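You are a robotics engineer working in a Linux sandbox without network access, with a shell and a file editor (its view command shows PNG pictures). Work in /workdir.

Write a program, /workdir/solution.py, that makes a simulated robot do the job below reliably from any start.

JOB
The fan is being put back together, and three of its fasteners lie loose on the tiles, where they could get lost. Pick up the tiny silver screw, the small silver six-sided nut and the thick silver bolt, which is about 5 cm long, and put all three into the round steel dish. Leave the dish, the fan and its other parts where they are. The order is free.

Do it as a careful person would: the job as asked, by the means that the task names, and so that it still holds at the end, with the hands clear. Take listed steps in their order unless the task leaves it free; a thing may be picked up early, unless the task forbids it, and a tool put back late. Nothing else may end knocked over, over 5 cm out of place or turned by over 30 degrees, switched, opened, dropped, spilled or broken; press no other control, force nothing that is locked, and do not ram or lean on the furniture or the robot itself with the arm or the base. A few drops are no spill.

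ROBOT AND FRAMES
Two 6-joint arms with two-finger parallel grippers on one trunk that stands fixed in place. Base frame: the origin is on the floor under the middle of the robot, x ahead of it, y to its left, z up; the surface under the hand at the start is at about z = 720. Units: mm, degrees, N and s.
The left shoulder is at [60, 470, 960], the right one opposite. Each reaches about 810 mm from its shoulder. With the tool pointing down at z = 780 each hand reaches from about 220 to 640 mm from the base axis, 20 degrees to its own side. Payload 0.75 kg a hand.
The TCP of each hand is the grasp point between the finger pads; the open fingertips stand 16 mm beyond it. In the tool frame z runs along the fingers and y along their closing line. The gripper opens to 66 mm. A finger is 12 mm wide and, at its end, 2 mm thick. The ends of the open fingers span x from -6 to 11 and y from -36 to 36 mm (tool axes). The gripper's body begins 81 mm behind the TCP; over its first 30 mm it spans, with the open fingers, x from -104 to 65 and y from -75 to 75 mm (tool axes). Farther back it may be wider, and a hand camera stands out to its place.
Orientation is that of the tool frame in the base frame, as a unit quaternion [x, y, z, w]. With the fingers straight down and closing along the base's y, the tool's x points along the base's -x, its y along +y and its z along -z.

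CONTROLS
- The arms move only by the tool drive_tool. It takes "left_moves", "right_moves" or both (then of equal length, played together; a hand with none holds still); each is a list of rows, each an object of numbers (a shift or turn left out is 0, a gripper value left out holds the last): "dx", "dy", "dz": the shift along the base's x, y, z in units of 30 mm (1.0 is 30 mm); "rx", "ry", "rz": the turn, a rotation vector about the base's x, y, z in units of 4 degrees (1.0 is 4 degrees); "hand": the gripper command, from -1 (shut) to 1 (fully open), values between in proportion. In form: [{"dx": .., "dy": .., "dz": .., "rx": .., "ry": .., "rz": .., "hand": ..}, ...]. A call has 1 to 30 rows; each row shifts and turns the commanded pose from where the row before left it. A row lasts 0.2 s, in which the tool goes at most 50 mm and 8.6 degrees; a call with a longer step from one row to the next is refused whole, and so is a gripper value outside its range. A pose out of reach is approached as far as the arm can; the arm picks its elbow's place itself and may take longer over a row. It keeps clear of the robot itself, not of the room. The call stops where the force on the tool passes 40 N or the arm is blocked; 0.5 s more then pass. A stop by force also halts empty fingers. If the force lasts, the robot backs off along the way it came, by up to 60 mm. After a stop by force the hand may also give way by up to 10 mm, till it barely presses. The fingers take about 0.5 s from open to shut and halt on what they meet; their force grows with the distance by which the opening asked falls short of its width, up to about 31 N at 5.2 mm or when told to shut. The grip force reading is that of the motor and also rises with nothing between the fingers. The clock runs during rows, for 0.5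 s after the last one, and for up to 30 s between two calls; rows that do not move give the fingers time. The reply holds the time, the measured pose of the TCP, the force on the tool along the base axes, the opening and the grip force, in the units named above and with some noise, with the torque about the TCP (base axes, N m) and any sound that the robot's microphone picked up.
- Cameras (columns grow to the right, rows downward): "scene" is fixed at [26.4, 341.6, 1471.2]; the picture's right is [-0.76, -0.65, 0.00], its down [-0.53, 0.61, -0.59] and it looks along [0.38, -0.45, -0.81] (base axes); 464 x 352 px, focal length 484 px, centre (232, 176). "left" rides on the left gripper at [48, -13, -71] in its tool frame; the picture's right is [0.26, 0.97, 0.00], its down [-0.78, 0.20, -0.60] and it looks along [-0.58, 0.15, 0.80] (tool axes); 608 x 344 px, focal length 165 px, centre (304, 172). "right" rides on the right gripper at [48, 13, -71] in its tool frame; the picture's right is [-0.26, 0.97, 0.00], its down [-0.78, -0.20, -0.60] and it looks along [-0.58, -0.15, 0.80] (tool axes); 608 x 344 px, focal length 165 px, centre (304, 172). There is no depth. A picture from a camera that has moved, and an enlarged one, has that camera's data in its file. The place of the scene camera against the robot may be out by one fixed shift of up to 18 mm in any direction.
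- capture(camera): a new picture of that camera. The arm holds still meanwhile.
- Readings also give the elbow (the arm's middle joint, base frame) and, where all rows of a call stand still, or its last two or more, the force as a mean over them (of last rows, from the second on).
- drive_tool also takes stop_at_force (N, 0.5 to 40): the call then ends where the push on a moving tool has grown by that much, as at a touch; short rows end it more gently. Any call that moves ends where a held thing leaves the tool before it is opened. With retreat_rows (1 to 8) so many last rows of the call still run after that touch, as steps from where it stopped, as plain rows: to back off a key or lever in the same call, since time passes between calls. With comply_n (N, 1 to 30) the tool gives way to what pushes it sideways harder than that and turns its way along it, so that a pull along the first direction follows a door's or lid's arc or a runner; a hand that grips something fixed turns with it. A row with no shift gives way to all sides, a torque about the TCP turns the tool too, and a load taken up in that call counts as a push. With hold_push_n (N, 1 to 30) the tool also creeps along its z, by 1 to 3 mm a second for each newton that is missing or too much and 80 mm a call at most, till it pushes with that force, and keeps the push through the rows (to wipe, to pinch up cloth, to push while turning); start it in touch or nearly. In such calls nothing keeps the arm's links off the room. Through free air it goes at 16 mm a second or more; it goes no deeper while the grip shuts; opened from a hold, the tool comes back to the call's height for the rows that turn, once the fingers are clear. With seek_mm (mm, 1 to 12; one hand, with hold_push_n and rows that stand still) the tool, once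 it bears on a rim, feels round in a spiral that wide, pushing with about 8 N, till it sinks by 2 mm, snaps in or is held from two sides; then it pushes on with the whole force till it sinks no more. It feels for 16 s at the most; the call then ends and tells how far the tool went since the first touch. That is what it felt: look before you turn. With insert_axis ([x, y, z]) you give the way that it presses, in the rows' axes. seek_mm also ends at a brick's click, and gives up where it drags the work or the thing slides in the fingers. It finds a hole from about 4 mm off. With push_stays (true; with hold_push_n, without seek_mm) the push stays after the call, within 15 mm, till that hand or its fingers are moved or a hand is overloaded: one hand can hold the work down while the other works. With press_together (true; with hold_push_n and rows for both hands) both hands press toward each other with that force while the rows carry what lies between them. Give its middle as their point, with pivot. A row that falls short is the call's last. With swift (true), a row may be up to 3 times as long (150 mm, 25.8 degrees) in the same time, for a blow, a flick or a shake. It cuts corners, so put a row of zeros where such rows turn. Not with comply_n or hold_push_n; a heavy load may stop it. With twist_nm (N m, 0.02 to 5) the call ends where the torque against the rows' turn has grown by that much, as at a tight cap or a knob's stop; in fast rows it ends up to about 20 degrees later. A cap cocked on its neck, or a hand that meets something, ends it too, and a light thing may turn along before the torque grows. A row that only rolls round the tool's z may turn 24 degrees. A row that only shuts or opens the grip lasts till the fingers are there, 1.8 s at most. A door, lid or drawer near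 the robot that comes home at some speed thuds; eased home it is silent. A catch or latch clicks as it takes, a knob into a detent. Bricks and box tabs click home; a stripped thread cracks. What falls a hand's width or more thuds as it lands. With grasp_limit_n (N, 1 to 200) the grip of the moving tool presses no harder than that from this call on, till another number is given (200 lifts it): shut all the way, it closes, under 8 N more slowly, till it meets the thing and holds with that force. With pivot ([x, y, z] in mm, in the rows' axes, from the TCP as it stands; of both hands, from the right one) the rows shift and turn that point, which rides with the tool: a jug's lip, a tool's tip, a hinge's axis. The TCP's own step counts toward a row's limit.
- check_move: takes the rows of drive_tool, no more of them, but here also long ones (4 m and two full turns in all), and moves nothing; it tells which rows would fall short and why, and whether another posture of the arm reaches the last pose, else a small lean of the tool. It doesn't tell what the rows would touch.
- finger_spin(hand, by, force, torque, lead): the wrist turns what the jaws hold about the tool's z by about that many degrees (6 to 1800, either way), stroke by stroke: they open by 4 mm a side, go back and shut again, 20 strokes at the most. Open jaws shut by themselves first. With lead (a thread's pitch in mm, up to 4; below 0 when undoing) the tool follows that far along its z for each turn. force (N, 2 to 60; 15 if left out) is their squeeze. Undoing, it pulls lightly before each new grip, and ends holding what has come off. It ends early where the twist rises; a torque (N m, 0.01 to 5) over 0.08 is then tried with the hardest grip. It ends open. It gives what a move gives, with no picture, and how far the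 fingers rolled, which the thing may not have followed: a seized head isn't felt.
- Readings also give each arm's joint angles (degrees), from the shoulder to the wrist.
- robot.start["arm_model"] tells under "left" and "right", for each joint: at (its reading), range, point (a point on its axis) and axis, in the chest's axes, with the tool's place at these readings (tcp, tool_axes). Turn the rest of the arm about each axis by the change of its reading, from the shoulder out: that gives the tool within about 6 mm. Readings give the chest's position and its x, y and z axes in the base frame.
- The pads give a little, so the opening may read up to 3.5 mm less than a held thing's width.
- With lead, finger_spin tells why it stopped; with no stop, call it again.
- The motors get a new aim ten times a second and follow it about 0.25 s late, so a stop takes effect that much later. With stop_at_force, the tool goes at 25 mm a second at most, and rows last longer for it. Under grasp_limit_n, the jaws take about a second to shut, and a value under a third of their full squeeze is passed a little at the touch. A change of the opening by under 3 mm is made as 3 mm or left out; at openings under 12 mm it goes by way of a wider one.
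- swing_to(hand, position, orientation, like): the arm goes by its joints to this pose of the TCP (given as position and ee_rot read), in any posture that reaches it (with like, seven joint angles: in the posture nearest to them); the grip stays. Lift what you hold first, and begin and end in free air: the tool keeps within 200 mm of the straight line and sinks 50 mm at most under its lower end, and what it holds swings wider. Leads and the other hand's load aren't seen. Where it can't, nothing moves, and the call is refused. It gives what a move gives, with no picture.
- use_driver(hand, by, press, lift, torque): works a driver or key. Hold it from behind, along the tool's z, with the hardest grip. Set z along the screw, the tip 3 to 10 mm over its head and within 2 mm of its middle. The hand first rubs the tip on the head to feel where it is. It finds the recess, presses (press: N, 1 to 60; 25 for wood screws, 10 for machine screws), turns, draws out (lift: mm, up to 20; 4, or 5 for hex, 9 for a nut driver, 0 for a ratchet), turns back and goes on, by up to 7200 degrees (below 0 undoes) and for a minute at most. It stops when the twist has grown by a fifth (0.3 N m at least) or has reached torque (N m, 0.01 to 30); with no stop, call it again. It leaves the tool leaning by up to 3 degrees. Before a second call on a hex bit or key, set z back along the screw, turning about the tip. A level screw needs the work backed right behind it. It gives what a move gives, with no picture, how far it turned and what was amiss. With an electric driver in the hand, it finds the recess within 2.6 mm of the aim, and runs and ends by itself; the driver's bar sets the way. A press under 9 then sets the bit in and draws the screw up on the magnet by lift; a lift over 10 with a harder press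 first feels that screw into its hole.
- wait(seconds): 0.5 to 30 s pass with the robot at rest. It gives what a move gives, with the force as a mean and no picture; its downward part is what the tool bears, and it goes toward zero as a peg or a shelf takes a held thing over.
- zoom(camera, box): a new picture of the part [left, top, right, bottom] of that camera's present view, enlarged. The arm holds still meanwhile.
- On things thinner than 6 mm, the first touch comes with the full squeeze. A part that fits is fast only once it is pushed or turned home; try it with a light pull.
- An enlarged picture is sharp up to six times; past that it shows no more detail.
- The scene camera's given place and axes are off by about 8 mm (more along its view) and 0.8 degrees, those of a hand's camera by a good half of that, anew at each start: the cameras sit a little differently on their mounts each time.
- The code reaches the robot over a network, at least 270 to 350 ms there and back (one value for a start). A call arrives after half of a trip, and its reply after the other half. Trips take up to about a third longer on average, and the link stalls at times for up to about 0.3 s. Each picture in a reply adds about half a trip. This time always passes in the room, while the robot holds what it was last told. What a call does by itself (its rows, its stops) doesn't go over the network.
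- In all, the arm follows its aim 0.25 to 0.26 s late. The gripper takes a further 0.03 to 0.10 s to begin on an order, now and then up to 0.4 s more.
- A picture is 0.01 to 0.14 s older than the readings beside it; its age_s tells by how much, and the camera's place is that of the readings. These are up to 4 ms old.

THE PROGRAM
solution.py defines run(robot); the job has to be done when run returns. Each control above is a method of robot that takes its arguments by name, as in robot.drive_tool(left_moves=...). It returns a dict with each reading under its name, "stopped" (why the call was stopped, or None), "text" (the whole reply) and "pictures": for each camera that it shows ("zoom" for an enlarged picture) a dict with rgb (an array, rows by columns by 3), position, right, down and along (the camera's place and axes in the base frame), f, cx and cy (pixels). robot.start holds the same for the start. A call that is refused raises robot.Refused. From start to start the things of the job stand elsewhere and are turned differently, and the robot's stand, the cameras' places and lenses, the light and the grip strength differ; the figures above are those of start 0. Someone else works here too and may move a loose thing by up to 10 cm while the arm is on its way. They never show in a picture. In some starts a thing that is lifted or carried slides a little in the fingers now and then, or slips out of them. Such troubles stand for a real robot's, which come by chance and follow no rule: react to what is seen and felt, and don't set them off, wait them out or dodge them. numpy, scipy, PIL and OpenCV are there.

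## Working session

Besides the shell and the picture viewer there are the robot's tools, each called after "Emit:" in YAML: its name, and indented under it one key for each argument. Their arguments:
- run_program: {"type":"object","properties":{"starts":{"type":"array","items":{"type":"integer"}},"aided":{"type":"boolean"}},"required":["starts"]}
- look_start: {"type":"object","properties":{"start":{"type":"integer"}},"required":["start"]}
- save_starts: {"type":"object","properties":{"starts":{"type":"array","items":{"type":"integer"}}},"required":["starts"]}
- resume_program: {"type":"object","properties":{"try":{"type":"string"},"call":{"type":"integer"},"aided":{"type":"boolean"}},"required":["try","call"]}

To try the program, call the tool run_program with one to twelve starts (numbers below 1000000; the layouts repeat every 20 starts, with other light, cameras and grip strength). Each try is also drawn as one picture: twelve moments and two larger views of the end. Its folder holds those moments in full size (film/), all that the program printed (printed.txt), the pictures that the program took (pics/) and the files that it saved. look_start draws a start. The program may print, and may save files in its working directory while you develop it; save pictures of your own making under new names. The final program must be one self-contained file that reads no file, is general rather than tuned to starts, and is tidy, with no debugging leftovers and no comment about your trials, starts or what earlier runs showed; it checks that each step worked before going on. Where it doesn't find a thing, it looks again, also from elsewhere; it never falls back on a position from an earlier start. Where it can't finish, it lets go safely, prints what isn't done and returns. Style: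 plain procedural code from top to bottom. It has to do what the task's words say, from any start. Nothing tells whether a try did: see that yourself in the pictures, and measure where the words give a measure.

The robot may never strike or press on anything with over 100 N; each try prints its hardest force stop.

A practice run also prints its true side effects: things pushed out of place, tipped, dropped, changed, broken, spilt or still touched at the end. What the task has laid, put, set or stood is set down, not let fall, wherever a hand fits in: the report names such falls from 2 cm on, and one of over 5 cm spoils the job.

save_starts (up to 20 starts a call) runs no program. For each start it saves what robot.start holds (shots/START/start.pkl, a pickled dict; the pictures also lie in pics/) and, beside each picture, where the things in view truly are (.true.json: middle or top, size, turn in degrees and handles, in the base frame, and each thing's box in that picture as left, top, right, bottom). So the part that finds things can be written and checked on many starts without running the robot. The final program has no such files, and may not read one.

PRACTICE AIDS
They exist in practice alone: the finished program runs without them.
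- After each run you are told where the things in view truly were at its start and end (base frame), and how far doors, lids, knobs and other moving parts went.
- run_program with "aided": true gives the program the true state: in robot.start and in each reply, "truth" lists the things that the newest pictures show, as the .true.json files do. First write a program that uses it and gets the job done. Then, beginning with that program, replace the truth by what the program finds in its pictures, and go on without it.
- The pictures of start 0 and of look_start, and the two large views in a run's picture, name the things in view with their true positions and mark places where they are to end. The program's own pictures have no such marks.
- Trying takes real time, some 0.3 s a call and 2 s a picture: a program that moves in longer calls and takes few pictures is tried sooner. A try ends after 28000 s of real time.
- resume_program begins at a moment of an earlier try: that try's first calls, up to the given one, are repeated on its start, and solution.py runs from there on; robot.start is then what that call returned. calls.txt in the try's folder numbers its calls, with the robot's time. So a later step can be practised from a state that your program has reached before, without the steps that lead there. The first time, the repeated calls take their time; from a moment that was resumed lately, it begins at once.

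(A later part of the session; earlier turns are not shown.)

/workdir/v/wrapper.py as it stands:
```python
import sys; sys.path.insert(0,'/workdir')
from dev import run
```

Emit:
run_program:
  starts: [200,201,202,203,204,205,206,207,208,209,210,211]

```text
start 200: the program ran to its end; ended at 276 s after 214 calls; force stops 0; side effects: none; picture: runs/014_start200/film.png
truly, at the start (base frame, mm): steel parts dish middle [381.0, 12.0, 741.0], turned -136.0 degrees; pivot nut middle [376.0, 225.0, 723.0], turned -20.0 degrees; pivot bolt middle [413.0, -150.0, 725.0], turned -90.0 degrees; speed knob middle [626.0, 50.0, 737.0], turned -50.0 degrees
truly, at the end (base frame, mm): plate screw middle [401.0, 35.0, 737.0], turned -86.0 degrees; steel parts dish middle [381.0, 12.0, 741.0], turned -136.0 degrees; pivot nut middle [353.0, 32.0, 737.0], turned -3.0 degrees; pivot bolt middle [378.0, -27.0, 740.0], turned -89.0 degrees
truly, parts that move: fan rotor turns from 0 (shut) to 360 (open) degrees: 0 at the start, 0 to 0 on the way, 0 at the end
The nut is in the dish.
The screw is in the dish.
The bolt is in the dish.

start 201: the program ran to its end; ended at 261 s after 192 calls; force stops 0; side effects: none; picture: runs/014_start201/film.png
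truly, at the start (base frame, mm): steel parts dish middle [372.0, -25.0, 741.0], turned 85.0 degrees; pivot nut middle [464.0, 184.0, 723.0], turned 173.0 degrees; pivot bolt middle [413.0, -150.0, 725.0], turned -90.0 degrees; speed knob middle [626.0, 50.0, 737.0], turned -50.0 degrees
truly, at the end (base frame, mm): plate screw middle [347.0, -24.0, 737.0], turned -131.0 degrees; steel parts dish middle [372.0, -25.0, 741.0], turned 85.0 degrees; pivot nut middle [369.0, 6.0, 737.0], turned 135.0 degrees; pivot bolt middle [392.0, -44.0, 739.0], turned -86.0 degrees
truly, parts that move: fan rotor turns from 0 (shut) to 360 (open) degrees: 0 at the start, 0 to 0 on the way, 0 at the end
The nut is in the dish.
The screw is in the dish.
The bolt is in the dish.

start 202: the program ran to its end; ended at 310 s after 220 calls; force stops 0; side effects: none; picture: runs/014_start202/film.png
truly, at the start (base frame, mm): steel parts dish middle [310.0, -10.0, 741.0], turned -108.0 degrees; pivot nut middle [529.0, 360.0, 723.0], turned 6.0 degrees; pivot bolt middle [363.0, -150.0, 725.0], turned -90.0 degrees; speed knob middle [576.0, 50.0, 737.0], turned -50.0 degrees; cross-head screwdriver middle [725.0, -144.0, 733.0], turned 93.0 degrees
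truly, at the end (base frame, mm): plate screw middle [291.0, -17.0, 737.0], turned -81.0 degrees; steel parts dish middle [310.0, -10.0, 741.0], turned -108.0 degrees; pivot nut middle [327.0, 2.0, 737.0], turned -5.0 degrees; pivot bolt middle [295.0, 8.0, 740.0], turned -86.0 degrees
truly, parts that move: fan rotor turns from 0 (shut) to 360 (open) degrees: 0 at the start, 0 to 0 on the way, 0 at the end
The nut is in the dish.
The screw is in the dish.
The bolt is in the dish.

start 203: the program ran to its end; ended at 262 s after 189 calls; force stops 0; side effects: none; picture: runs/014_start203/film.png
truly, at the start (base frame, mm): steel parts dish middle [317.0, -15.0, 741.0], turned -10.0 degrees; pivot nut middle [451.0, 186.0, 723.0], turned 98.0 degrees; pivot bolt middle [363.0, -150.0, 725.0], turned -90.0 degrees; speed knob middle [576.0, 50.0, 737.0], turned -50.0 degrees; cross-head screwdriver middle [725.0, -144.0, 733.0], turned 93.0 degrees; front guard middle [793.0, 129.0, 930.0], turned 18.0 degrees
truly, at the end (base frame, mm): plate screw middle [297.0, -24.0, 737.0], turned -86.0 degrees; steel parts dish middle [317.0, -15.0, 741.0], turned -10.0 degrees; pivot nut middle [337.0, 1.0, 737.0], turned 120.0 degrees; pivot bolt middle [328.0, -50.0, 740.0], turned -92.0 degrees
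truly, parts that move: fan rotor turns from 0 (shut) to 360 (open) degrees: 0 at the start, 0 to 0 on the way, 0 at the end
The nut is in the dish.
The screw is in the dish.
The bolt is in the dish.

start 204: the program ran to its end; ended at 362 s after 271 calls; force stops 0; side effects: none; picture: runs/014_start204/film.png
truly, at the start (base frame, mm): steel parts dish middle [373.0, -6.0, 741.0], turned -180.0 degrees; pivot nut middle [505.0, 237.0, 723.0], turned -1.0 degrees; pivot bolt middle [413.0, -100.0, 725.0], turned -90.0 degrees; speed knob middle [626.0, 100.0, 737.0], turned -50.0 degrees
truly, at the end (base frame, mm): plate screw middle [394.0, 13.0, 737.0], turned -93.0 degrees; steel parts dish middle [373.0, -6.0, 741.0], turned -180.0 degrees; pivot nut middle [351.0, 17.0, 737.0], turned -3.0 degrees; pivot bolt middle [379.0, -44.0, 740.0], turned -91.0 degrees
truly, parts that move: fan rotor turns from 0 (shut) to 360 (open) degrees: 0 at the start, 0 to 0 on the way, 0 at the end
the nut went out of sight
the nut is not where it was seen
The nut is in the dish.
The screw is in the dish.
The bolt is in the dish.

start 205: the program ran to its end; ended at 304 s after 224 calls; force stops 0; side effects: none; picture: runs/014_start205/film.png
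truly, at the start (base frame, mm): steel parts dish middle [422.0, 1.0, 741.0], turned 82.0 degrees; pivot nut middle [523.0, 314.0, 723.0], turned -27.0 degrees; pivot bolt middle [413.0, -150.0, 725.0], turned -90.0 degrees; speed knob middle [626.0, 50.0, 737.0], turned -50.0 degrees
truly, at the end (base frame, mm): plate screw middle [437.0, 25.0, 737.0], turned -95.0 degrees; steel parts dish middle [422.0, 1.0, 741.0], turned 82.0 degrees; pivot nut middle [394.0, 15.0, 737.0], turned 27.0 degrees; pivot bolt middle [420.0, -29.0, 739.0], turned -89.0 degrees
truly, parts that move: fan rotor turns from 0 (shut) to 360 (open) degrees: 0 at the start, 0 to 0 on the way, 0 at the end
The nut is in the dish.
The screw is in the dish.
The bolt is in the dish.

start 206: the program ran to its end; ended at 326 s after 240 calls; force stops 0; side effects: none; picture: runs/014_start206/film.png
truly, at the start (base frame, mm): steel parts dish middle [353.0, -27.0, 741.0], turned 158.0 degrees; pivot nut middle [395.0, 371.0, 723.0], turned -30.0 degrees; pivot bolt middle [363.0, -150.0, 725.0], turned -90.0 degrees; speed knob middle [576.0, 50.0, 737.0], turned -50.0 degrees; cross-head screwdriver middle [725.0, -144.0, 733.0], turned 93.0 degrees; swing cord toggle middle [661.0, -200.0, 725.0], turned -98.0 degrees; front guard middle [793.0, 129.0, 930.0], turned 18.0 degrees
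truly, at the end (base frame, mm): plate screw middle [365.0, -7.0, 737.0], turned -83.0 degrees; steel parts dish middle [353.0, -27.0, 741.0], turned 158.0 degrees; pivot nut middle [325.0, -11.0, 737.0], turned -58.0 degrees; pivot bolt middle [346.0, -62.0, 739.0], turned -89.0 degrees
truly, parts that move: fan rotor turns from 0 (shut) to 360 (open) degrees: 0 at the start, 0 to 0 on the way, 0 at the end
the nut went out of sight
The nut is in the dish.
The screw is in the dish.
The bolt is in the dish.

start 207: the program ran to its end; ended at 275 s after 209 calls; force stops 0; side effects: none; picture: runs/014_start207/film.png
truly, at the start (base frame, mm): steel parts dish middle [386.0, -75.0, 741.0], turned 16.0 degrees; pivot nut middle [434.0, 168.0, 723.0], turned 100.0 degrees; pivot bolt middle [413.0, -200.0, 725.0], turned -90.0 degrees; speed knob middle [626.0, 0.0, 737.0], turned -50.0 degrees
truly, at the end (base frame, mm): plate screw middle [404.0, -60.0, 737.0], turned -146.0 degrees; steel parts dish middle [386.0, -75.0, 741.0], turned 16.0 degrees; pivot nut middle [371.0, -45.0, 737.0], turned 59.0 degrees; pivot bolt middle [366.0, -115.0, 739.0], turned -86.0 degrees
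truly, parts that move: fan rotor turns from 0 (shut) to 360 (open) degrees: 0 at the start, 0 to 0 on the way, 0 at the end
The nut is in the dish.
The screw is in the dish.
The bolt is in the dish.

start 208: the program ran to its end; ended at 300 s after 218 calls; force stops 0; side effects: none; picture: runs/014_start208/film.png
truly, at the start (base frame, mm): steel parts dish middle [366.0, -33.0, 741.0], turned -101.0 degrees; pivot nut middle [449.0, 240.0, 723.0], turned 27.0 degrees; pivot bolt middle [413.0, -200.0, 725.0], turned -90.0 degrees; speed knob middle [626.0, 0.0, 737.0], turned -50.0 degrees
truly, at the end (base frame, mm): plate screw middle [343.0, -25.0, 737.0], turned 54.0 degrees; steel parts dish middle [366.0, -33.0, 741.0], turned -101.0 degrees; pivot nut middle [365.0, 3.0, 737.0], turned 15.0 degrees; pivot bolt middle [375.0, -58.0, 739.0], turned -91.0 degrees
truly, parts that move: fan rotor turns from 0 (shut) to 360 (open) degrees: 0 at the start, 0 to 0 on the way, 0 at the end
The nut is in the dish.
The screw is in the dish.
The bolt is in the dish.

start 209: the program ran to its end; ended at 272 s after 201 calls; force stops 0; side effects: none; picture: runs/014_start209/film.png
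truly, at the start (base frame, mm): steel parts dish middle [377.0, 45.0, 741.0], turned 123.0 degrees; pivot nut middle [435.0, 260.0, 723.0], turned 129.0 degrees; pivot bolt middle [363.0, -100.0, 725.0], turned -90.0 degrees; speed knob middle [576.0, 100.0, 737.0], turned -50.0 degrees; front guard middle [793.0, 179.0, 930.0], turned 18.0 degrees; cross-head screwdriver middle [725.0, -94.0, 733.0], turned 93.0 degrees
truly, at the end (base frame, mm): plate screw middle [357.0, 34.0, 737.0], turned -80.0 degrees; steel parts dish middle [377.0, 45.0, 741.0], turned 123.0 degrees; pivot nut middle [399.0, 49.0, 737.0], turned 116.0 degrees; pivot bolt middle [391.0, 10.0, 740.0], turned -80.0 degrees; speed knob middle [576.0, 100.0, 737.0], turned -50.0 degrees
truly, parts that move: fan rotor turns from 0 (shut) to 360 (open) degrees: 0 at the start, 0 to 0 on the way, 0 at the end
the screw went out of sight
The nut is in the dish.
The screw is in the dish.
The bolt is in the dish.

start 210: the program ran to its end; ended at 300 s after 211 calls; force stops 0; side effects: none; picture: runs/014_start210/film.png
truly, at the start (base frame, mm): steel parts dish middle [304.0, -21.0, 741.0], turned 171.0 degrees; pivot nut middle [444.0, 262.0, 723.0], turned -176.0 degrees; pivot bolt middle [363.0, -200.0, 725.0], turned -90.0 degrees; speed knob middle [576.0, 0.0, 737.0], turned -50.0 degrees; cross-head screwdriver middle [725.0, -194.0, 733.0], turned 93.0 degrees
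truly, at the end (base frame, mm): plate screw middle [288.0, -20.0, 737.0], turned 35.0 degrees; steel parts dish middle [304.0, -21.0, 741.0], turned 171.0 degrees; pivot nut middle [327.0, 0.0, 737.0], turned -176.0 degrees; pivot bolt middle [316.0, -59.0, 739.0], turned -90.0 degrees
truly, parts that move: fan rotor turns from 0 (shut) to 360 (open) degrees: 0 at the start, 0 to 0 on the way, 0 at the end
the nut went out of sight
the nut is not where it was seen
The nut is in the dish.
The screw is in the dish.
The bolt is in the dish.

start 211: the program ran to its end; ended at 342 s after 248 calls; force stops 0; side effects: none; picture: runs/014_start211/film.png
truly, at the start (base frame, mm): steel parts dish middle [315.0, -27.0, 741.0], turned 76.0 degrees; pivot nut middle [354.0, 141.0, 723.0], turned -3.0 degrees; pivot bolt middle [363.0, -150.0, 725.0], turned -90.0 degrees; cross-head screwdriver middle [725.0, -144.0, 733.0], turned 93.0 degrees; front guard middle [793.0, 129.0, 930.0], turned 18.0 degrees
truly, at the end (base frame, mm): plate screw middle [295.0, -17.0, 737.0], turned -94.0 degrees; steel parts dish middle [315.0, -27.0, 741.0], turned 76.0 degrees; pivot nut middle [337.0, -3.0, 737.0], turned 2.0 degrees; pivot bolt middle [311.0, -61.0, 740.0], turned -87.0 degrees
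truly, parts that move: fan rotor turns from 0 (shut) to 360 (open) degrees: 0 at the start, 0 to 0 on the way, 0 at the end
the nut went out of sight
the nut is not where it was seen
The nut is in the dish.
The screw is in the dish.
The bolt is in the dish.
```

View /workdir/runs/014_start207/film.png

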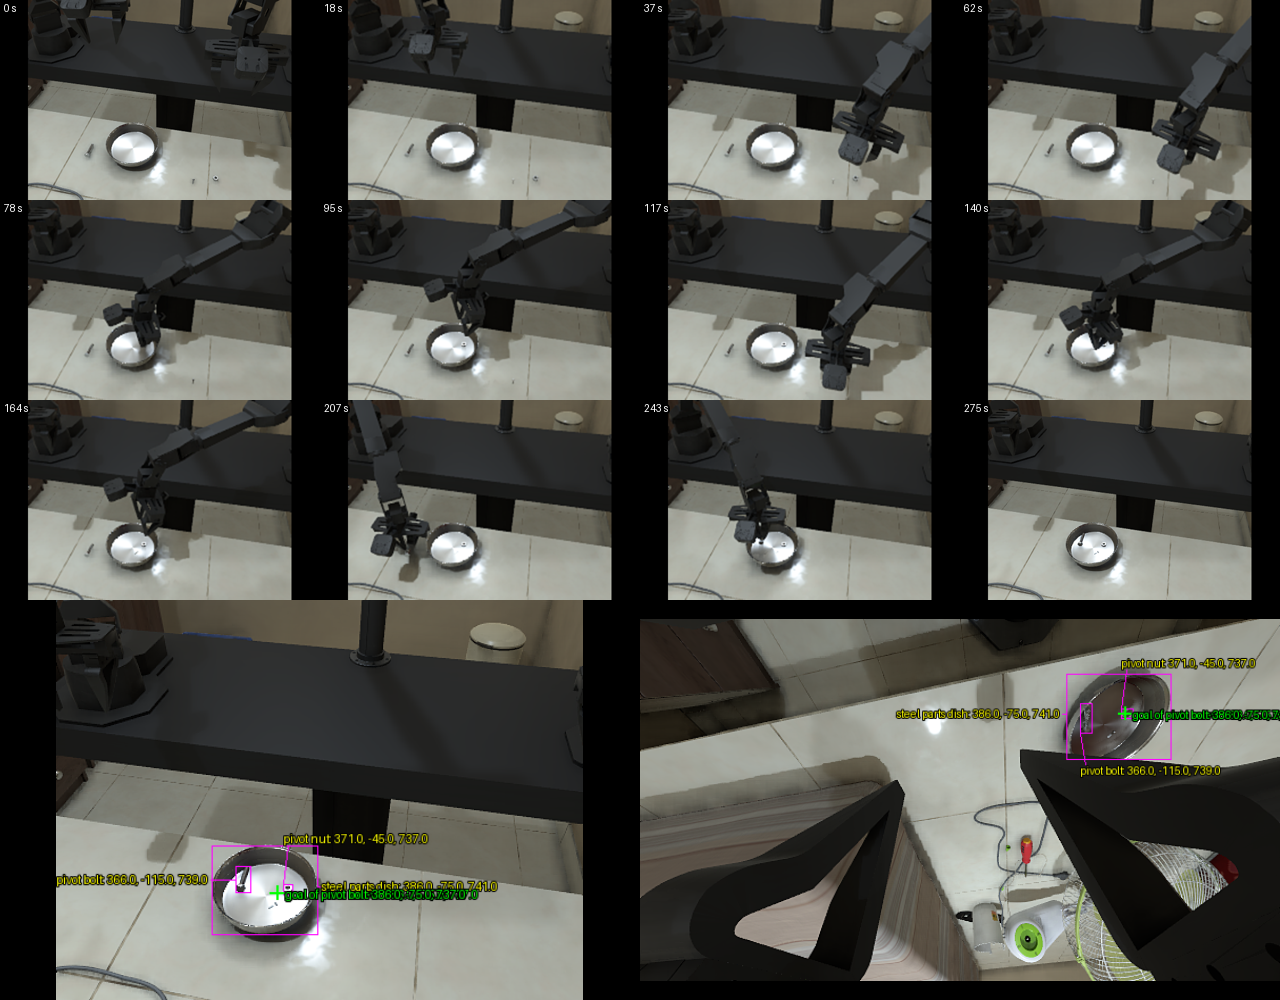

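```bash
cd /workdir && ls runs/014_start207 runs/014_start207/film; ls runs/014_start207/pics | tail -12
```

```text
runs/014_start207:
calls.txt
film
film.png
pics
printed.txt
solution.py

runs/014_start207/film:
00_0s.png
01_18s.png
02_37s.png
03_62s.png
04_78s.png
05_95s.png
06_117s.png
07_140s.png
08_164s.png
09_207s.png
10_243s.png
11_275s.png
236_zoom.json
236_zoom.png
237_zoom.json
237_zoom.png
238_zoom.json
238_zoom.png
239_zoom.json
239_zoom.png
240_zoom.json
240_zoom.png
241_zoom.json
241_zoom.png
```

Emit:
run_program:
  starts: [212,213,214,215,216,217,218,219,4321,58762,731903,99944]

```text
start 212: the program ran to its end; ended at 314 s after 235 calls; force stops 0; side effects: none; picture: runs/015_start212/film.png
truly, at the start (base frame, mm): steel parts dish middle [324.0, -28.0, 741.0], turned 31.0 degrees; pivot nut middle [518.0, 153.0, 723.0], turned -79.0 degrees; pivot bolt middle [363.0, -200.0, 725.0], turned -90.0 degrees; speed knob middle [576.0, 0.0, 737.0], turned -50.0 degrees; cross-head screwdriver middle [725.0, -194.0, 733.0], turned 93.0 degrees
truly, at the end (base frame, mm): plate screw middle [299.0, -31.0, 737.0], turned -82.0 degrees; steel parts dish middle [324.0, -28.0, 741.0], turned 31.0 degrees; pivot nut middle [339.0, -5.0, 737.0], turned -64.0 degrees; pivot bolt middle [331.0, -57.0, 739.0], turned -87.0 degrees
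truly, parts that move: fan rotor turns from 0 (shut) to 360 (open) degrees: 0 at the start, 0 to 0 on the way, 0 at the end; swivel neck turns from -40 (shut) to 40 (open) degrees: -24.6 at the start, -24.6 to -24.6 on the way, -24.6 at the end
the screw went out of sight
The nut is in the dish.
The screw is in the dish.
The bolt is in the dish.

start 213: the program ran to its end; ended at 789 s after 569 calls; force stops 1, the hardest at 48 N; side effects: none; picture: runs/015_start213/film.png
truly, at the start (base frame, mm): steel parts dish middle [314.0, 15.0, 741.0], turned -148.0 degrees; pivot nut middle [314.0, 265.0, 723.0], turned -73.0 degrees; pivot bolt middle [363.0, -150.0, 725.0], turned -90.0 degrees; speed knob middle [576.0, 50.0, 737.0], turned -50.0 degrees; front guard middle [793.0, 129.0, 930.0], turned 18.0 degrees; cross-head screwdriver middle [725.0, -144.0, 733.0], turned 93.0 degrees
truly, at the end (base frame, mm): plate screw middle [343.0, 33.0, 737.0], turned -82.0 degrees; steel parts dish middle [314.0, 15.0, 741.0], turned -148.0 degrees; pivot bolt middle [294.0, -9.0, 740.0], turned -92.0 degrees
truly, parts that move: fan rotor turns from 0 (shut) to 360 (open) degrees: 0 at the start, 0 to 0 on the way, 0 at the end
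the left arm did not get there: stopped in row 1 (left hand): the force on the tool passed its limit at 48 N (the readings are from after the stop); the commanded pose is now the measured one
the left arm did not get there: stopped in row 3 (left hand): the held thing left the tool; the commanded pose is now the measured one
Not done: the nut isn't seen in the dish.
The screw is in the dish.
The bolt is in the dish.

start 214: the program ran to its end; ended at 273 s after 206 calls; force stops 0; side effects: none; picture: runs/015_start214/film.png
truly, at the start (base frame, mm): steel parts dish middle [365.0, 21.0, 741.0], turned -14.0 degrees; pivot nut middle [398.0, 294.0, 723.0], turned -117.0 degrees; pivot bolt middle [363.0, -150.0, 725.0], turned -90.0 degrees; speed knob middle [576.0, 50.0, 737.0], turned -50.0 degrees; cross-head screwdriver middle [725.0, -144.0, 733.0], turned 93.0 degrees
truly, at the end (base frame, mm): plate screw middle [347.0, 15.0, 737.0], turned 67.0 degrees; steel parts dish middle [365.0, 21.0, 741.0], turned -14.0 degrees; pivot nut middle [389.0, 36.0, 737.0], turned -121.0 degrees; pivot bolt middle [375.0, -10.0, 740.0], turned -93.0 degrees
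truly, parts that move: fan rotor turns from 0 (shut) to 360 (open) degrees: 0 at the start, 0 to 0 on the way, 0 at the end
The nut is in the dish.
The screw is in the dish.
The bolt is in the dish.

start 215: the program ran to its end; ended at 266 s after 191 calls; force stops 0; side effects: none; picture: runs/015_start215/film.png
truly, at the start (base frame, mm): steel parts dish middle [320.0, 4.0, 741.0], turned -112.0 degrees; pivot nut middle [382.0, 127.0, 723.0], turned -25.0 degrees; pivot bolt middle [363.0, -150.0, 725.0], turned -90.0 degrees; speed knob middle [576.0, 50.0, 737.0], turned -50.0 degrees
truly, at the end (base frame, mm): plate screw middle [295.0, 7.0, 737.0], turned -84.0 degrees; steel parts dish middle [320.0, 4.0, 741.0], turned -112.0 degrees; pivot nut middle [337.0, 3.0, 737.0], turned 1.0 degrees; pivot bolt middle [304.0, -31.0, 739.0], turned -93.0 degrees
truly, parts that move: fan rotor turns from 0 (shut) to 360 (open) degrees: 0 at the start, 0 to 0 on the way, 0 at the end
The nut is in the dish.
The screw is in the dish.
The bolt is in the dish.

start 216: the program ran to its end; ended at 341 s after 244 calls; force stops 0; side effects: none; picture: runs/015_start216/film.png
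truly, at the start (base frame, mm): steel parts dish middle [374.0, 3.0, 741.0], turned 96.0 degrees; pivot nut middle [563.0, 190.0, 723.0], turned -141.0 degrees; pivot bolt middle [413.0, -200.0, 725.0], turned -90.0 degrees; speed knob middle [626.0, 0.0, 737.0], turned -50.0 degrees
truly, at the end (base frame, mm): plate screw middle [351.0, 1.0, 737.0], turned -89.0 degrees; steel parts dish middle [374.0, 3.0, 741.0], turned 97.0 degrees; pivot nut middle [390.0, 30.0, 737.0], turned -60.0 degrees; pivot bolt middle [380.0, -28.0, 739.0], turned -92.0 degrees
truly, parts that move: fan rotor turns from 0 (shut) to 360 (open) degrees: 0 at the start, 0 to 0 on the way, 0 at the end
The nut is in the dish.
The screw is in the dish.
The bolt is in the dish.

start 217: the program ran to its end; ended at 327 s after 236 calls; force stops 1, the hardest at 50 N; side effects: none; picture: runs/015_start217/film.png
truly, at the start (base frame, mm): steel parts dish middle [306.0, -20.0, 741.0], turned -52.0 degrees; pivot nut middle [316.0, 278.0, 723.0], turned -4.0 degrees; pivot bolt middle [363.0, -150.0, 725.0], turned -90.0 degrees; front guard middle [793.0, 129.0, 930.0], turned 18.0 degrees; speed knob middle [576.0, 50.0, 737.0], turned -50.0 degrees
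truly, at the end (base frame, mm): plate screw middle [287.0, -9.0, 737.0], turned -99.0 degrees; steel parts dish middle [306.0, -20.0, 741.0], turned -52.0 degrees; pivot nut middle [325.0, -12.0, 737.0], turned -180.0 degrees; pivot bolt middle [301.0, -46.0, 740.0], turned 101.0 degrees
truly, parts that move: fan rotor turns from 0 (shut) to 360 (open) degrees: 0 at the start, 0 to 0 on the way, 0 at the end
the left arm did not get there: stopped in row 1 (left hand): the force on the tool passed its limit at 50 N (the readings are from after the stop); the commanded pose is now the measured one
The nut is in the dish.
The screw is in the dish.
The bolt is in the dish.

start 218: the program ran to its end; ended at 288 s after 211 calls; force stops 0; side effects: none; picture: runs/015_start218/film.png
truly, at the start (base frame, mm): steel parts dish middle [382.0, -3.0, 741.0], turned 113.0 degrees; pivot nut middle [458.0, 163.0, 723.0], turned -127.0 degrees; pivot bolt middle [363.0, -150.0, 725.0], turned -90.0 degrees
truly, at the end (base frame, mm): plate screw middle [404.0, 21.0, 737.0], turned 69.0 degrees; steel parts dish middle [382.0, -3.0, 741.0], turned 113.0 degrees; pivot nut middle [348.0, 15.0, 737.0], turned -122.0 degrees; pivot bolt middle [374.0, -39.0, 739.0], turned -92.0 degrees
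truly, parts that move: fan rotor turns from 0 (shut) to 360 (open) degrees: 0 at the start, 0 to 0 on the way, 0 at the end
The nut is in the dish.
The screw is in the dish.
The bolt is in the dish.

start 219: the program ran to its end; ended at 296 s after 230 calls; force stops 0; side effects: none; picture: runs/015_start219/film.png
truly, at the start (base frame, mm): plate screw middle [405.0, 210.0, 722.0], turned -90.0 degrees; steel parts dish middle [330.0, 65.0, 741.0], turned 17.0 degrees; pivot nut middle [480.0, 322.0, 723.0], turned 168.0 degrees; pivot bolt middle [363.0, -100.0, 725.0], turned -90.0 degrees; speed knob middle [576.0, 100.0, 737.0], turned -50.0 degrees; cross-head screwdriver middle [725.0, -94.0, 733.0], turned 93.0 degrees; front guard middle [793.0, 179.0, 930.0], turned 18.0 degrees; mains cord middle [700.0, -130.0, 731.0]
truly, at the end (base frame, mm): plate screw middle [307.0, 70.0, 737.0], turned -105.0 degrees; steel parts dish middle [330.0, 65.0, 741.0], turned 17.0 degrees; pivot nut middle [355.0, 69.0, 737.0], turned 177.0 degrees; pivot bolt middle [338.0, 42.0, 740.0], turned -73.0 degrees; speed knob middle [576.0, 100.0, 737.0], turned -50.0 degrees
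truly, parts that move: fan rotor turns from 0 (shut) to 360 (open) degrees: 0 at the start, 0 to 0 on the way, 0 at the end
The nut is in the dish.
The screw is in the dish.
The bolt is in the dish.

start 4321: the program ran to its end; ended at 305 s after 209 calls; force stops 0; side effects: none; picture: runs/015_start4321/film.png
truly, at the start (base frame, mm): steel parts dish middle [372.0, -25.0, 741.0], turned 85.0 degrees; pivot nut middle [464.0, 184.0, 723.0], turned 173.0 degrees; pivot bolt middle [413.0, -150.0, 725.0], turned -90.0 degrees; speed knob middle [626.0, 50.0, 737.0], turned -50.0 degrees
truly, at the end (base frame, mm): plate screw middle [388.0, 11.0, 737.0], turned -98.0 degrees; steel parts dish middle [372.0, -25.0, 741.0], turned 85.0 degrees; pivot nut middle [341.0, 1.0, 737.0], turned 179.0 degrees; pivot bolt middle [384.0, -55.0, 740.0], turned -86.0 degrees
truly, parts that move: fan rotor turns from 0 (shut) to 360 (open) degrees: 0 at the start, 0 to 0 on the way, 0 at the end; swivel neck turns from -40 (shut) to 40 (open) degrees: -24.6 at the start, -24.6 to -24.6 on the way, -24.6 at the end
the nut has moved
The nut is in the dish.
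The screw is in the dish.
The bolt is in the dish.

start 58762: the program ran to its end; ended at 302 s after 228 calls; force stops 0; side effects: none; picture: runs/015_start58762/film.png
truly, at the start (base frame, mm): steel parts dish middle [310.0, -10.0, 741.0], turned -108.0 degrees; pivot nut middle [529.0, 360.0, 723.0], turned 6.0 degrees; pivot bolt middle [363.0, -150.0, 725.0], turned -90.0 degrees; speed knob middle [576.0, 50.0, 737.0], turned -50.0 degrees; front guard middle [793.0, 129.0, 930.0], turned 18.0 degrees
truly, at the end (base frame, mm): plate screw middle [291.0, -23.0, 737.0], turned -83.0 degrees; steel parts dish middle [310.0, -10.0, 741.0], turned -108.0 degrees; pivot nut middle [328.0, 5.0, 737.0], turned -2.0 degrees; pivot bolt middle [279.0, -3.0, 740.0], turned -98.0 degrees
truly, parts that move: fan rotor turns from 0 (shut) to 360 (open) degrees: 0 at the start, 0 to 0 on the way, 0 at the end
The nut is in the dish.
The screw is in the dish.
The bolt is in the dish.

start 731903: the program ran to its end; ended at 261 s after 191 calls; force stops 0; side effects: none; picture: runs/015_start731903/film.png
truly, at the start (base frame, mm): steel parts dish middle [317.0, -15.0, 741.0], turned -10.0 degrees; pivot nut middle [451.0, 186.0, 723.0], turned 98.0 degrees; pivot bolt middle [363.0, -150.0, 725.0], turned -90.0 degrees; speed knob middle [576.0, 50.0, 737.0], turned -50.0 degrees; front guard middle [793.0, 129.0, 930.0], turned 18.0 degrees
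truly, at the end (base frame, mm): plate screw middle [299.0, -23.0, 737.0], turned -81.0 degrees; steel parts dish middle [317.0, -15.0, 741.0], turned -10.0 degrees; pivot nut middle [342.0, 4.0, 737.0], turned 120.0 degrees; pivot bolt middle [305.0, -1.0, 740.0], turned -81.0 degrees
truly, parts that move: fan rotor turns from 0 (shut) to 360 (open) degrees: 0 at the start, 0 to 0 on the way, 0 at the end
The nut is in the dish.
The screw is in the dish.
The bolt is in the dish.

start 99944: the program ran to its end; ended at 347 s after 257 calls; force stops 0; side effects: none; picture: runs/015_start99944/film.png
truly, at the start (base frame, mm): steel parts dish middle [373.0, -6.0, 741.0], turned -180.0 degrees; pivot nut middle [505.0, 237.0, 723.0], turned -1.0 degrees; pivot bolt middle [413.0, -100.0, 725.0], turned -90.0 degrees
truly, at the end (base frame, mm): plate screw middle [402.0, 11.0, 737.0], turned -122.0 degrees; steel parts dish middle [373.0, -6.0, 741.0], turned -180.0 degrees; pivot nut middle [353.0, 14.0, 737.0], turned -2.0 degrees; pivot bolt middle [378.0, -54.0, 739.0], turned -87.0 degrees
truly, parts that move: fan rotor turns from 0 (shut) to 360 (open) degrees: 0 at the start, 0 to 0 on the way, 0 at the end
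the nut went out of sight
the nut is not where it was seen
The nut is in the dish.
The screw is in the dish.
The bolt is in the dish.
```

View /workdir/runs/015_start213/film.png

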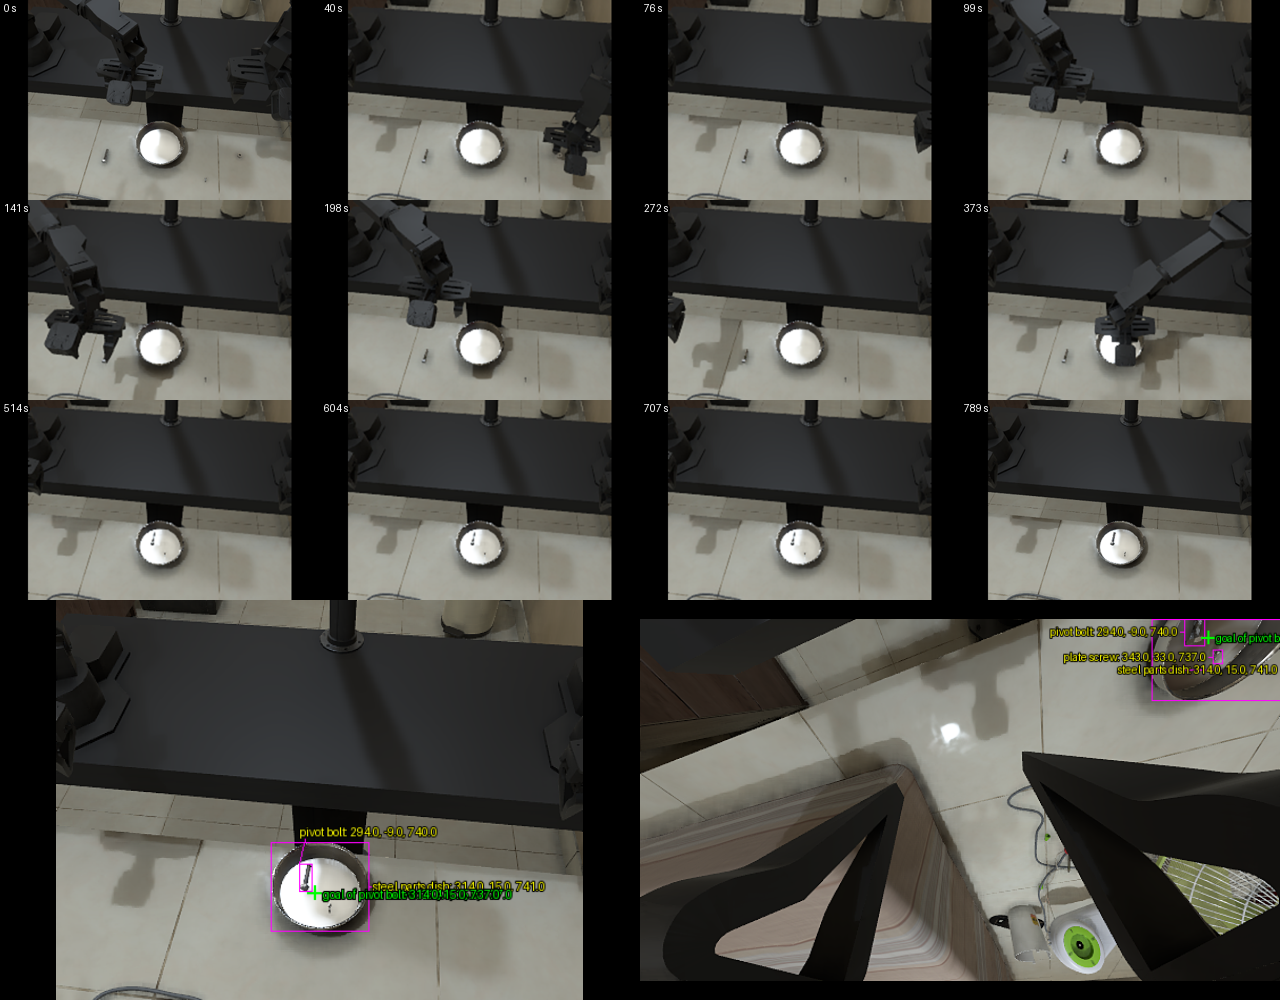

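```bash
cd /workdir && sed -n 1,110p runs/015_start213/calls.txt | cut -c1-220; echo; grep -n -i "stop" runs/015_start213/calls.txt runs/015_start217/calls.txt | cut -c1-300
```

```text
1 0.2 s zoom
2 1.4 s zoom
3 4.9 s drive_tool
4 7.0 s drive_tool
5 7.3 s capture
6 8.1 s zoom
7 8.9 s zoom
8 10.1 s zoom
9 11.3 s zoom
10 12.5 s zoom
11 15.7 s drive_tool
12 17.1 s drive_tool
13 17.5 s zoom
14 18.7 s capture
15 21.9 s drive_tool
16 22.3 s zoom
17 25.8 s drive_tool
18 26.2 s zoom
19 29.8 s drive_tool
20 30.1 s zoom
21 34.1 s drive_tool
22 34.5 s zoom
23 36.3 s drive_tool
24 37.4 s drive_tool
25 38.5 s drive_tool
26 39.5 s drive_tool
27 40.7 s drive_tool
28 41.7 s drive_tool
29 42.7 s drive_tool
30 43.9 s drive_tool
31 44.9 s drive_tool
32 46.0 s drive_tool
33 47.1 s drive_tool
34 47.4 s zoom
35 49.3 s drive_tool
36 51.2 s drive_tool
37 53.5 s drive_tool
38 55.6 s drive_tool
39 57.2 s drive_tool
40 57.6 s capture
41 58.4 s zoom
42 59.1 s zoom
43 60.4 s zoom
44 61.3 s zoom
45 62.5 s zoom
46 65.8 s drive_tool
47 66.1 s capture
48 66.9 s zoom
49 67.7 s zoom
50 68.7 s zoom
51 70.0 s zoom
52 71.3 s zoom
53 72.4 s zoom
54 75.7 s drive_tool
55 76.0 s capture
56 76.8 s zoom
57 77.5 s zoom
58 78.8 s zoom
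59 80.0 s zoom
60 81.2 s zoom
61 84.3 s drive_tool
62 84.6 s capture
63 85.4 s zoom
64 86.1 s zoom
65 87.2 s zoom
66 88.3 s zoom
67 91.6 s drive_tool
68 94.0 s drive_tool
69 94.4 s capture
70 95.2 s zoom
71 96.0 s zoom
72 97.2 s zoom
73 98.3 s zoom
74 99.3 s zoom
75 102.1 s drive_tool
76 102.4 s capture
77 103.2 s zoom
78 104.0 s zoom
79 105.2 s zoom
80 106.4 s zoom
81 107.5 s zoom
82 108.5 s zoom
83 109.6 s zoom
84 110.7 s zoom
85 112.0 s zoom
86 115.5 s drive_tool
87 117.7 s drive_tool
88 118.2 s capture
89 118.9 s zoom
90 119.7 s zoom
91 120.8 s zoom
92 124.1 s drive_tool
93 124.4 s capture
94 125.2 s zoom
95 125.8 s zoom
96 127.1 s zoom
97 130.8 s drive_tool
98 133.6 s drive_tool
99 133.9 s capture
100 134.8 s zoom
101 135.5 s zoom
102 136.7 s zoom
103 137.8 s zoom
104 138.8 s zoom
105 140.0 s zoom
106 140.9 s zoom
107 141.8 s zoom
108 143.0 s zoom
109 144.1 s zoom
110 147.6 s drive_tool
```

```bash
cd /workdir && cp v/wrapper.py solution.py && cat v/sh.py && cat v/st.py | head -40
```

```text
# usage: sh.py run n1 n2 ... ; tiles logged pictures
import sys; from ds import *
run=sys.argv[1]; ns=list(map(int,sys.argv[2:]))
L=load(run)[0][1]
P={e['n']:e for e in L if e['tag']=='pic'}
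tile([P[n]['pic']['rgb'] for n in ns],3 if len(ns)>4 else 2,labels=ns,sc=0.8 if len(ns)>4 else 1)
import sys; from ds import *
sys.path.insert(0,'/workdir'); import main as m
np.set_printoptions(precision=1,suppress=True,linewidth=200)
def pics(pat):
    for n,L in load(pat):
        T0=None
        for e in L:
            if e['tag']=='pic':
                if T0 is None and 'bolt' in e['T']: T0=e['T']['bolt']+[42,310,-3]
                if T0 is not None: e['T'].setdefault('screw',T0)
                e['run']=n
                yield e
def crop(p,at,z=724,half=40,step=0.33):
    g=np.arange(-half,half,step); X,Y=np.meshgrid(at[0]+g,at[1]+g,indexing='ij')
    uv=m.project(p,np.dstack([X,Y,np.full_like(X,z)])).astype(np.float32)-.5
    return cv2.remap(p['rgb'],uv[...,0],uv[...,1],cv2.INTER_LINEAR)
if __name__=='__main__':
    sc={}; ims=[];lab=[]
    for e in pics(sys.argv[1]):
        for name,a,r in e.get('calls',[]):
            if name=='find_fasteners':
                ctx=e['stack'][0] if e['stack'] else '-'
                for k,t in r.items():
                    ok=k in e['T'] and np.linalg.norm(t['at']-e['T'][k][:2])<(45 if ctx=='search' else 25)
                    sc.setdefault((ctx,k,ok),[]).append(int(t['score']*100))
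                    if not ok: ims.append(crop(e['pic'],t['at'],a[2]+4)); lab.append('%s %d %s %.2f %d,%d'%(e['run'][9:],e['n'],k,t['score'],*t['at']))
    for k in sorted(sc): print(k,sorted(sc[k]))
    if ims: tile(ims[:48],8,labels=lab,sc=0.8)
```

Emit:
run_program:
  starts: [213,217]
  aided: true

```text
start 213: the program ran to its end; ended at 313 s after 221 calls; force stops 1, the hardest at 40 N; side effects: none; picture: runs/016_start213/film.png
truly, at the start (base frame, mm): steel parts dish middle [314.0, 15.0, 741.0], turned -148.0 degrees; pivot nut middle [314.0, 265.0, 723.0], turned -73.0 degrees; pivot bolt middle [363.0, -150.0, 725.0], turned -90.0 degrees; speed knob middle [576.0, 50.0, 737.0], turned -50.0 degrees; front guard middle [793.0, 129.0, 930.0], turned 18.0 degrees; cross-head screwdriver middle [725.0, -144.0, 733.0], turned 93.0 degrees
truly, at the end (base frame, mm): plate screw middle [294.0, 19.0, 737.0], turned -82.0 degrees; steel parts dish middle [314.0, 15.0, 741.0], turned -148.0 degrees; pivot nut middle [337.0, 25.0, 737.0], turned -113.0 degrees; pivot bolt middle [311.0, -22.0, 739.0], turned -92.0 degrees
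truly, parts that move: fan rotor turns from 0 (shut) to 360 (open) degrees: 0 at the start, 0 to 0 on the way, 0 at the end
the left arm did not get there: stopped in row 1 (left hand): the force on the tool passed its limit at 40 N (the readings are from after the stop); the commanded pose is now the measured one
The nut is in the dish.
The screw is in the dish.
The bolt is in the dish.

start 217: the program ran to its end; ended at 335 s after 245 calls; force stops 0; side effects: none; picture: runs/016_start217/film.png
truly, at the start (base frame, mm): steel parts dish middle [306.0, -20.0, 741.0], turned -52.0 degrees; pivot nut middle [316.0, 278.0, 723.0], turned -4.0 degrees; pivot bolt middle [363.0, -150.0, 725.0], turned -90.0 degrees; front guard middle [793.0, 129.0, 930.0], turned 18.0 degrees; speed knob middle [576.0, 50.0, 737.0], turned -50.0 degrees
truly, at the end (base frame, mm): plate screw middle [287.0, -23.0, 737.0], turned -91.0 degrees; steel parts dish middle [306.0, -20.0, 741.0], turned -52.0 degrees; pivot nut middle [327.0, -3.0, 737.0], turned 0.0 degrees; pivot bolt middle [299.0, -69.0, 740.0], turned -95.0 degrees
truly, parts that move: fan rotor turns from 0 (shut) to 360 (open) degrees: 0 at the start, 0 to 0 on the way, 0 at the end
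The nut is in the dish.
The screw is in the dish.
The bolt is in the dish.
```

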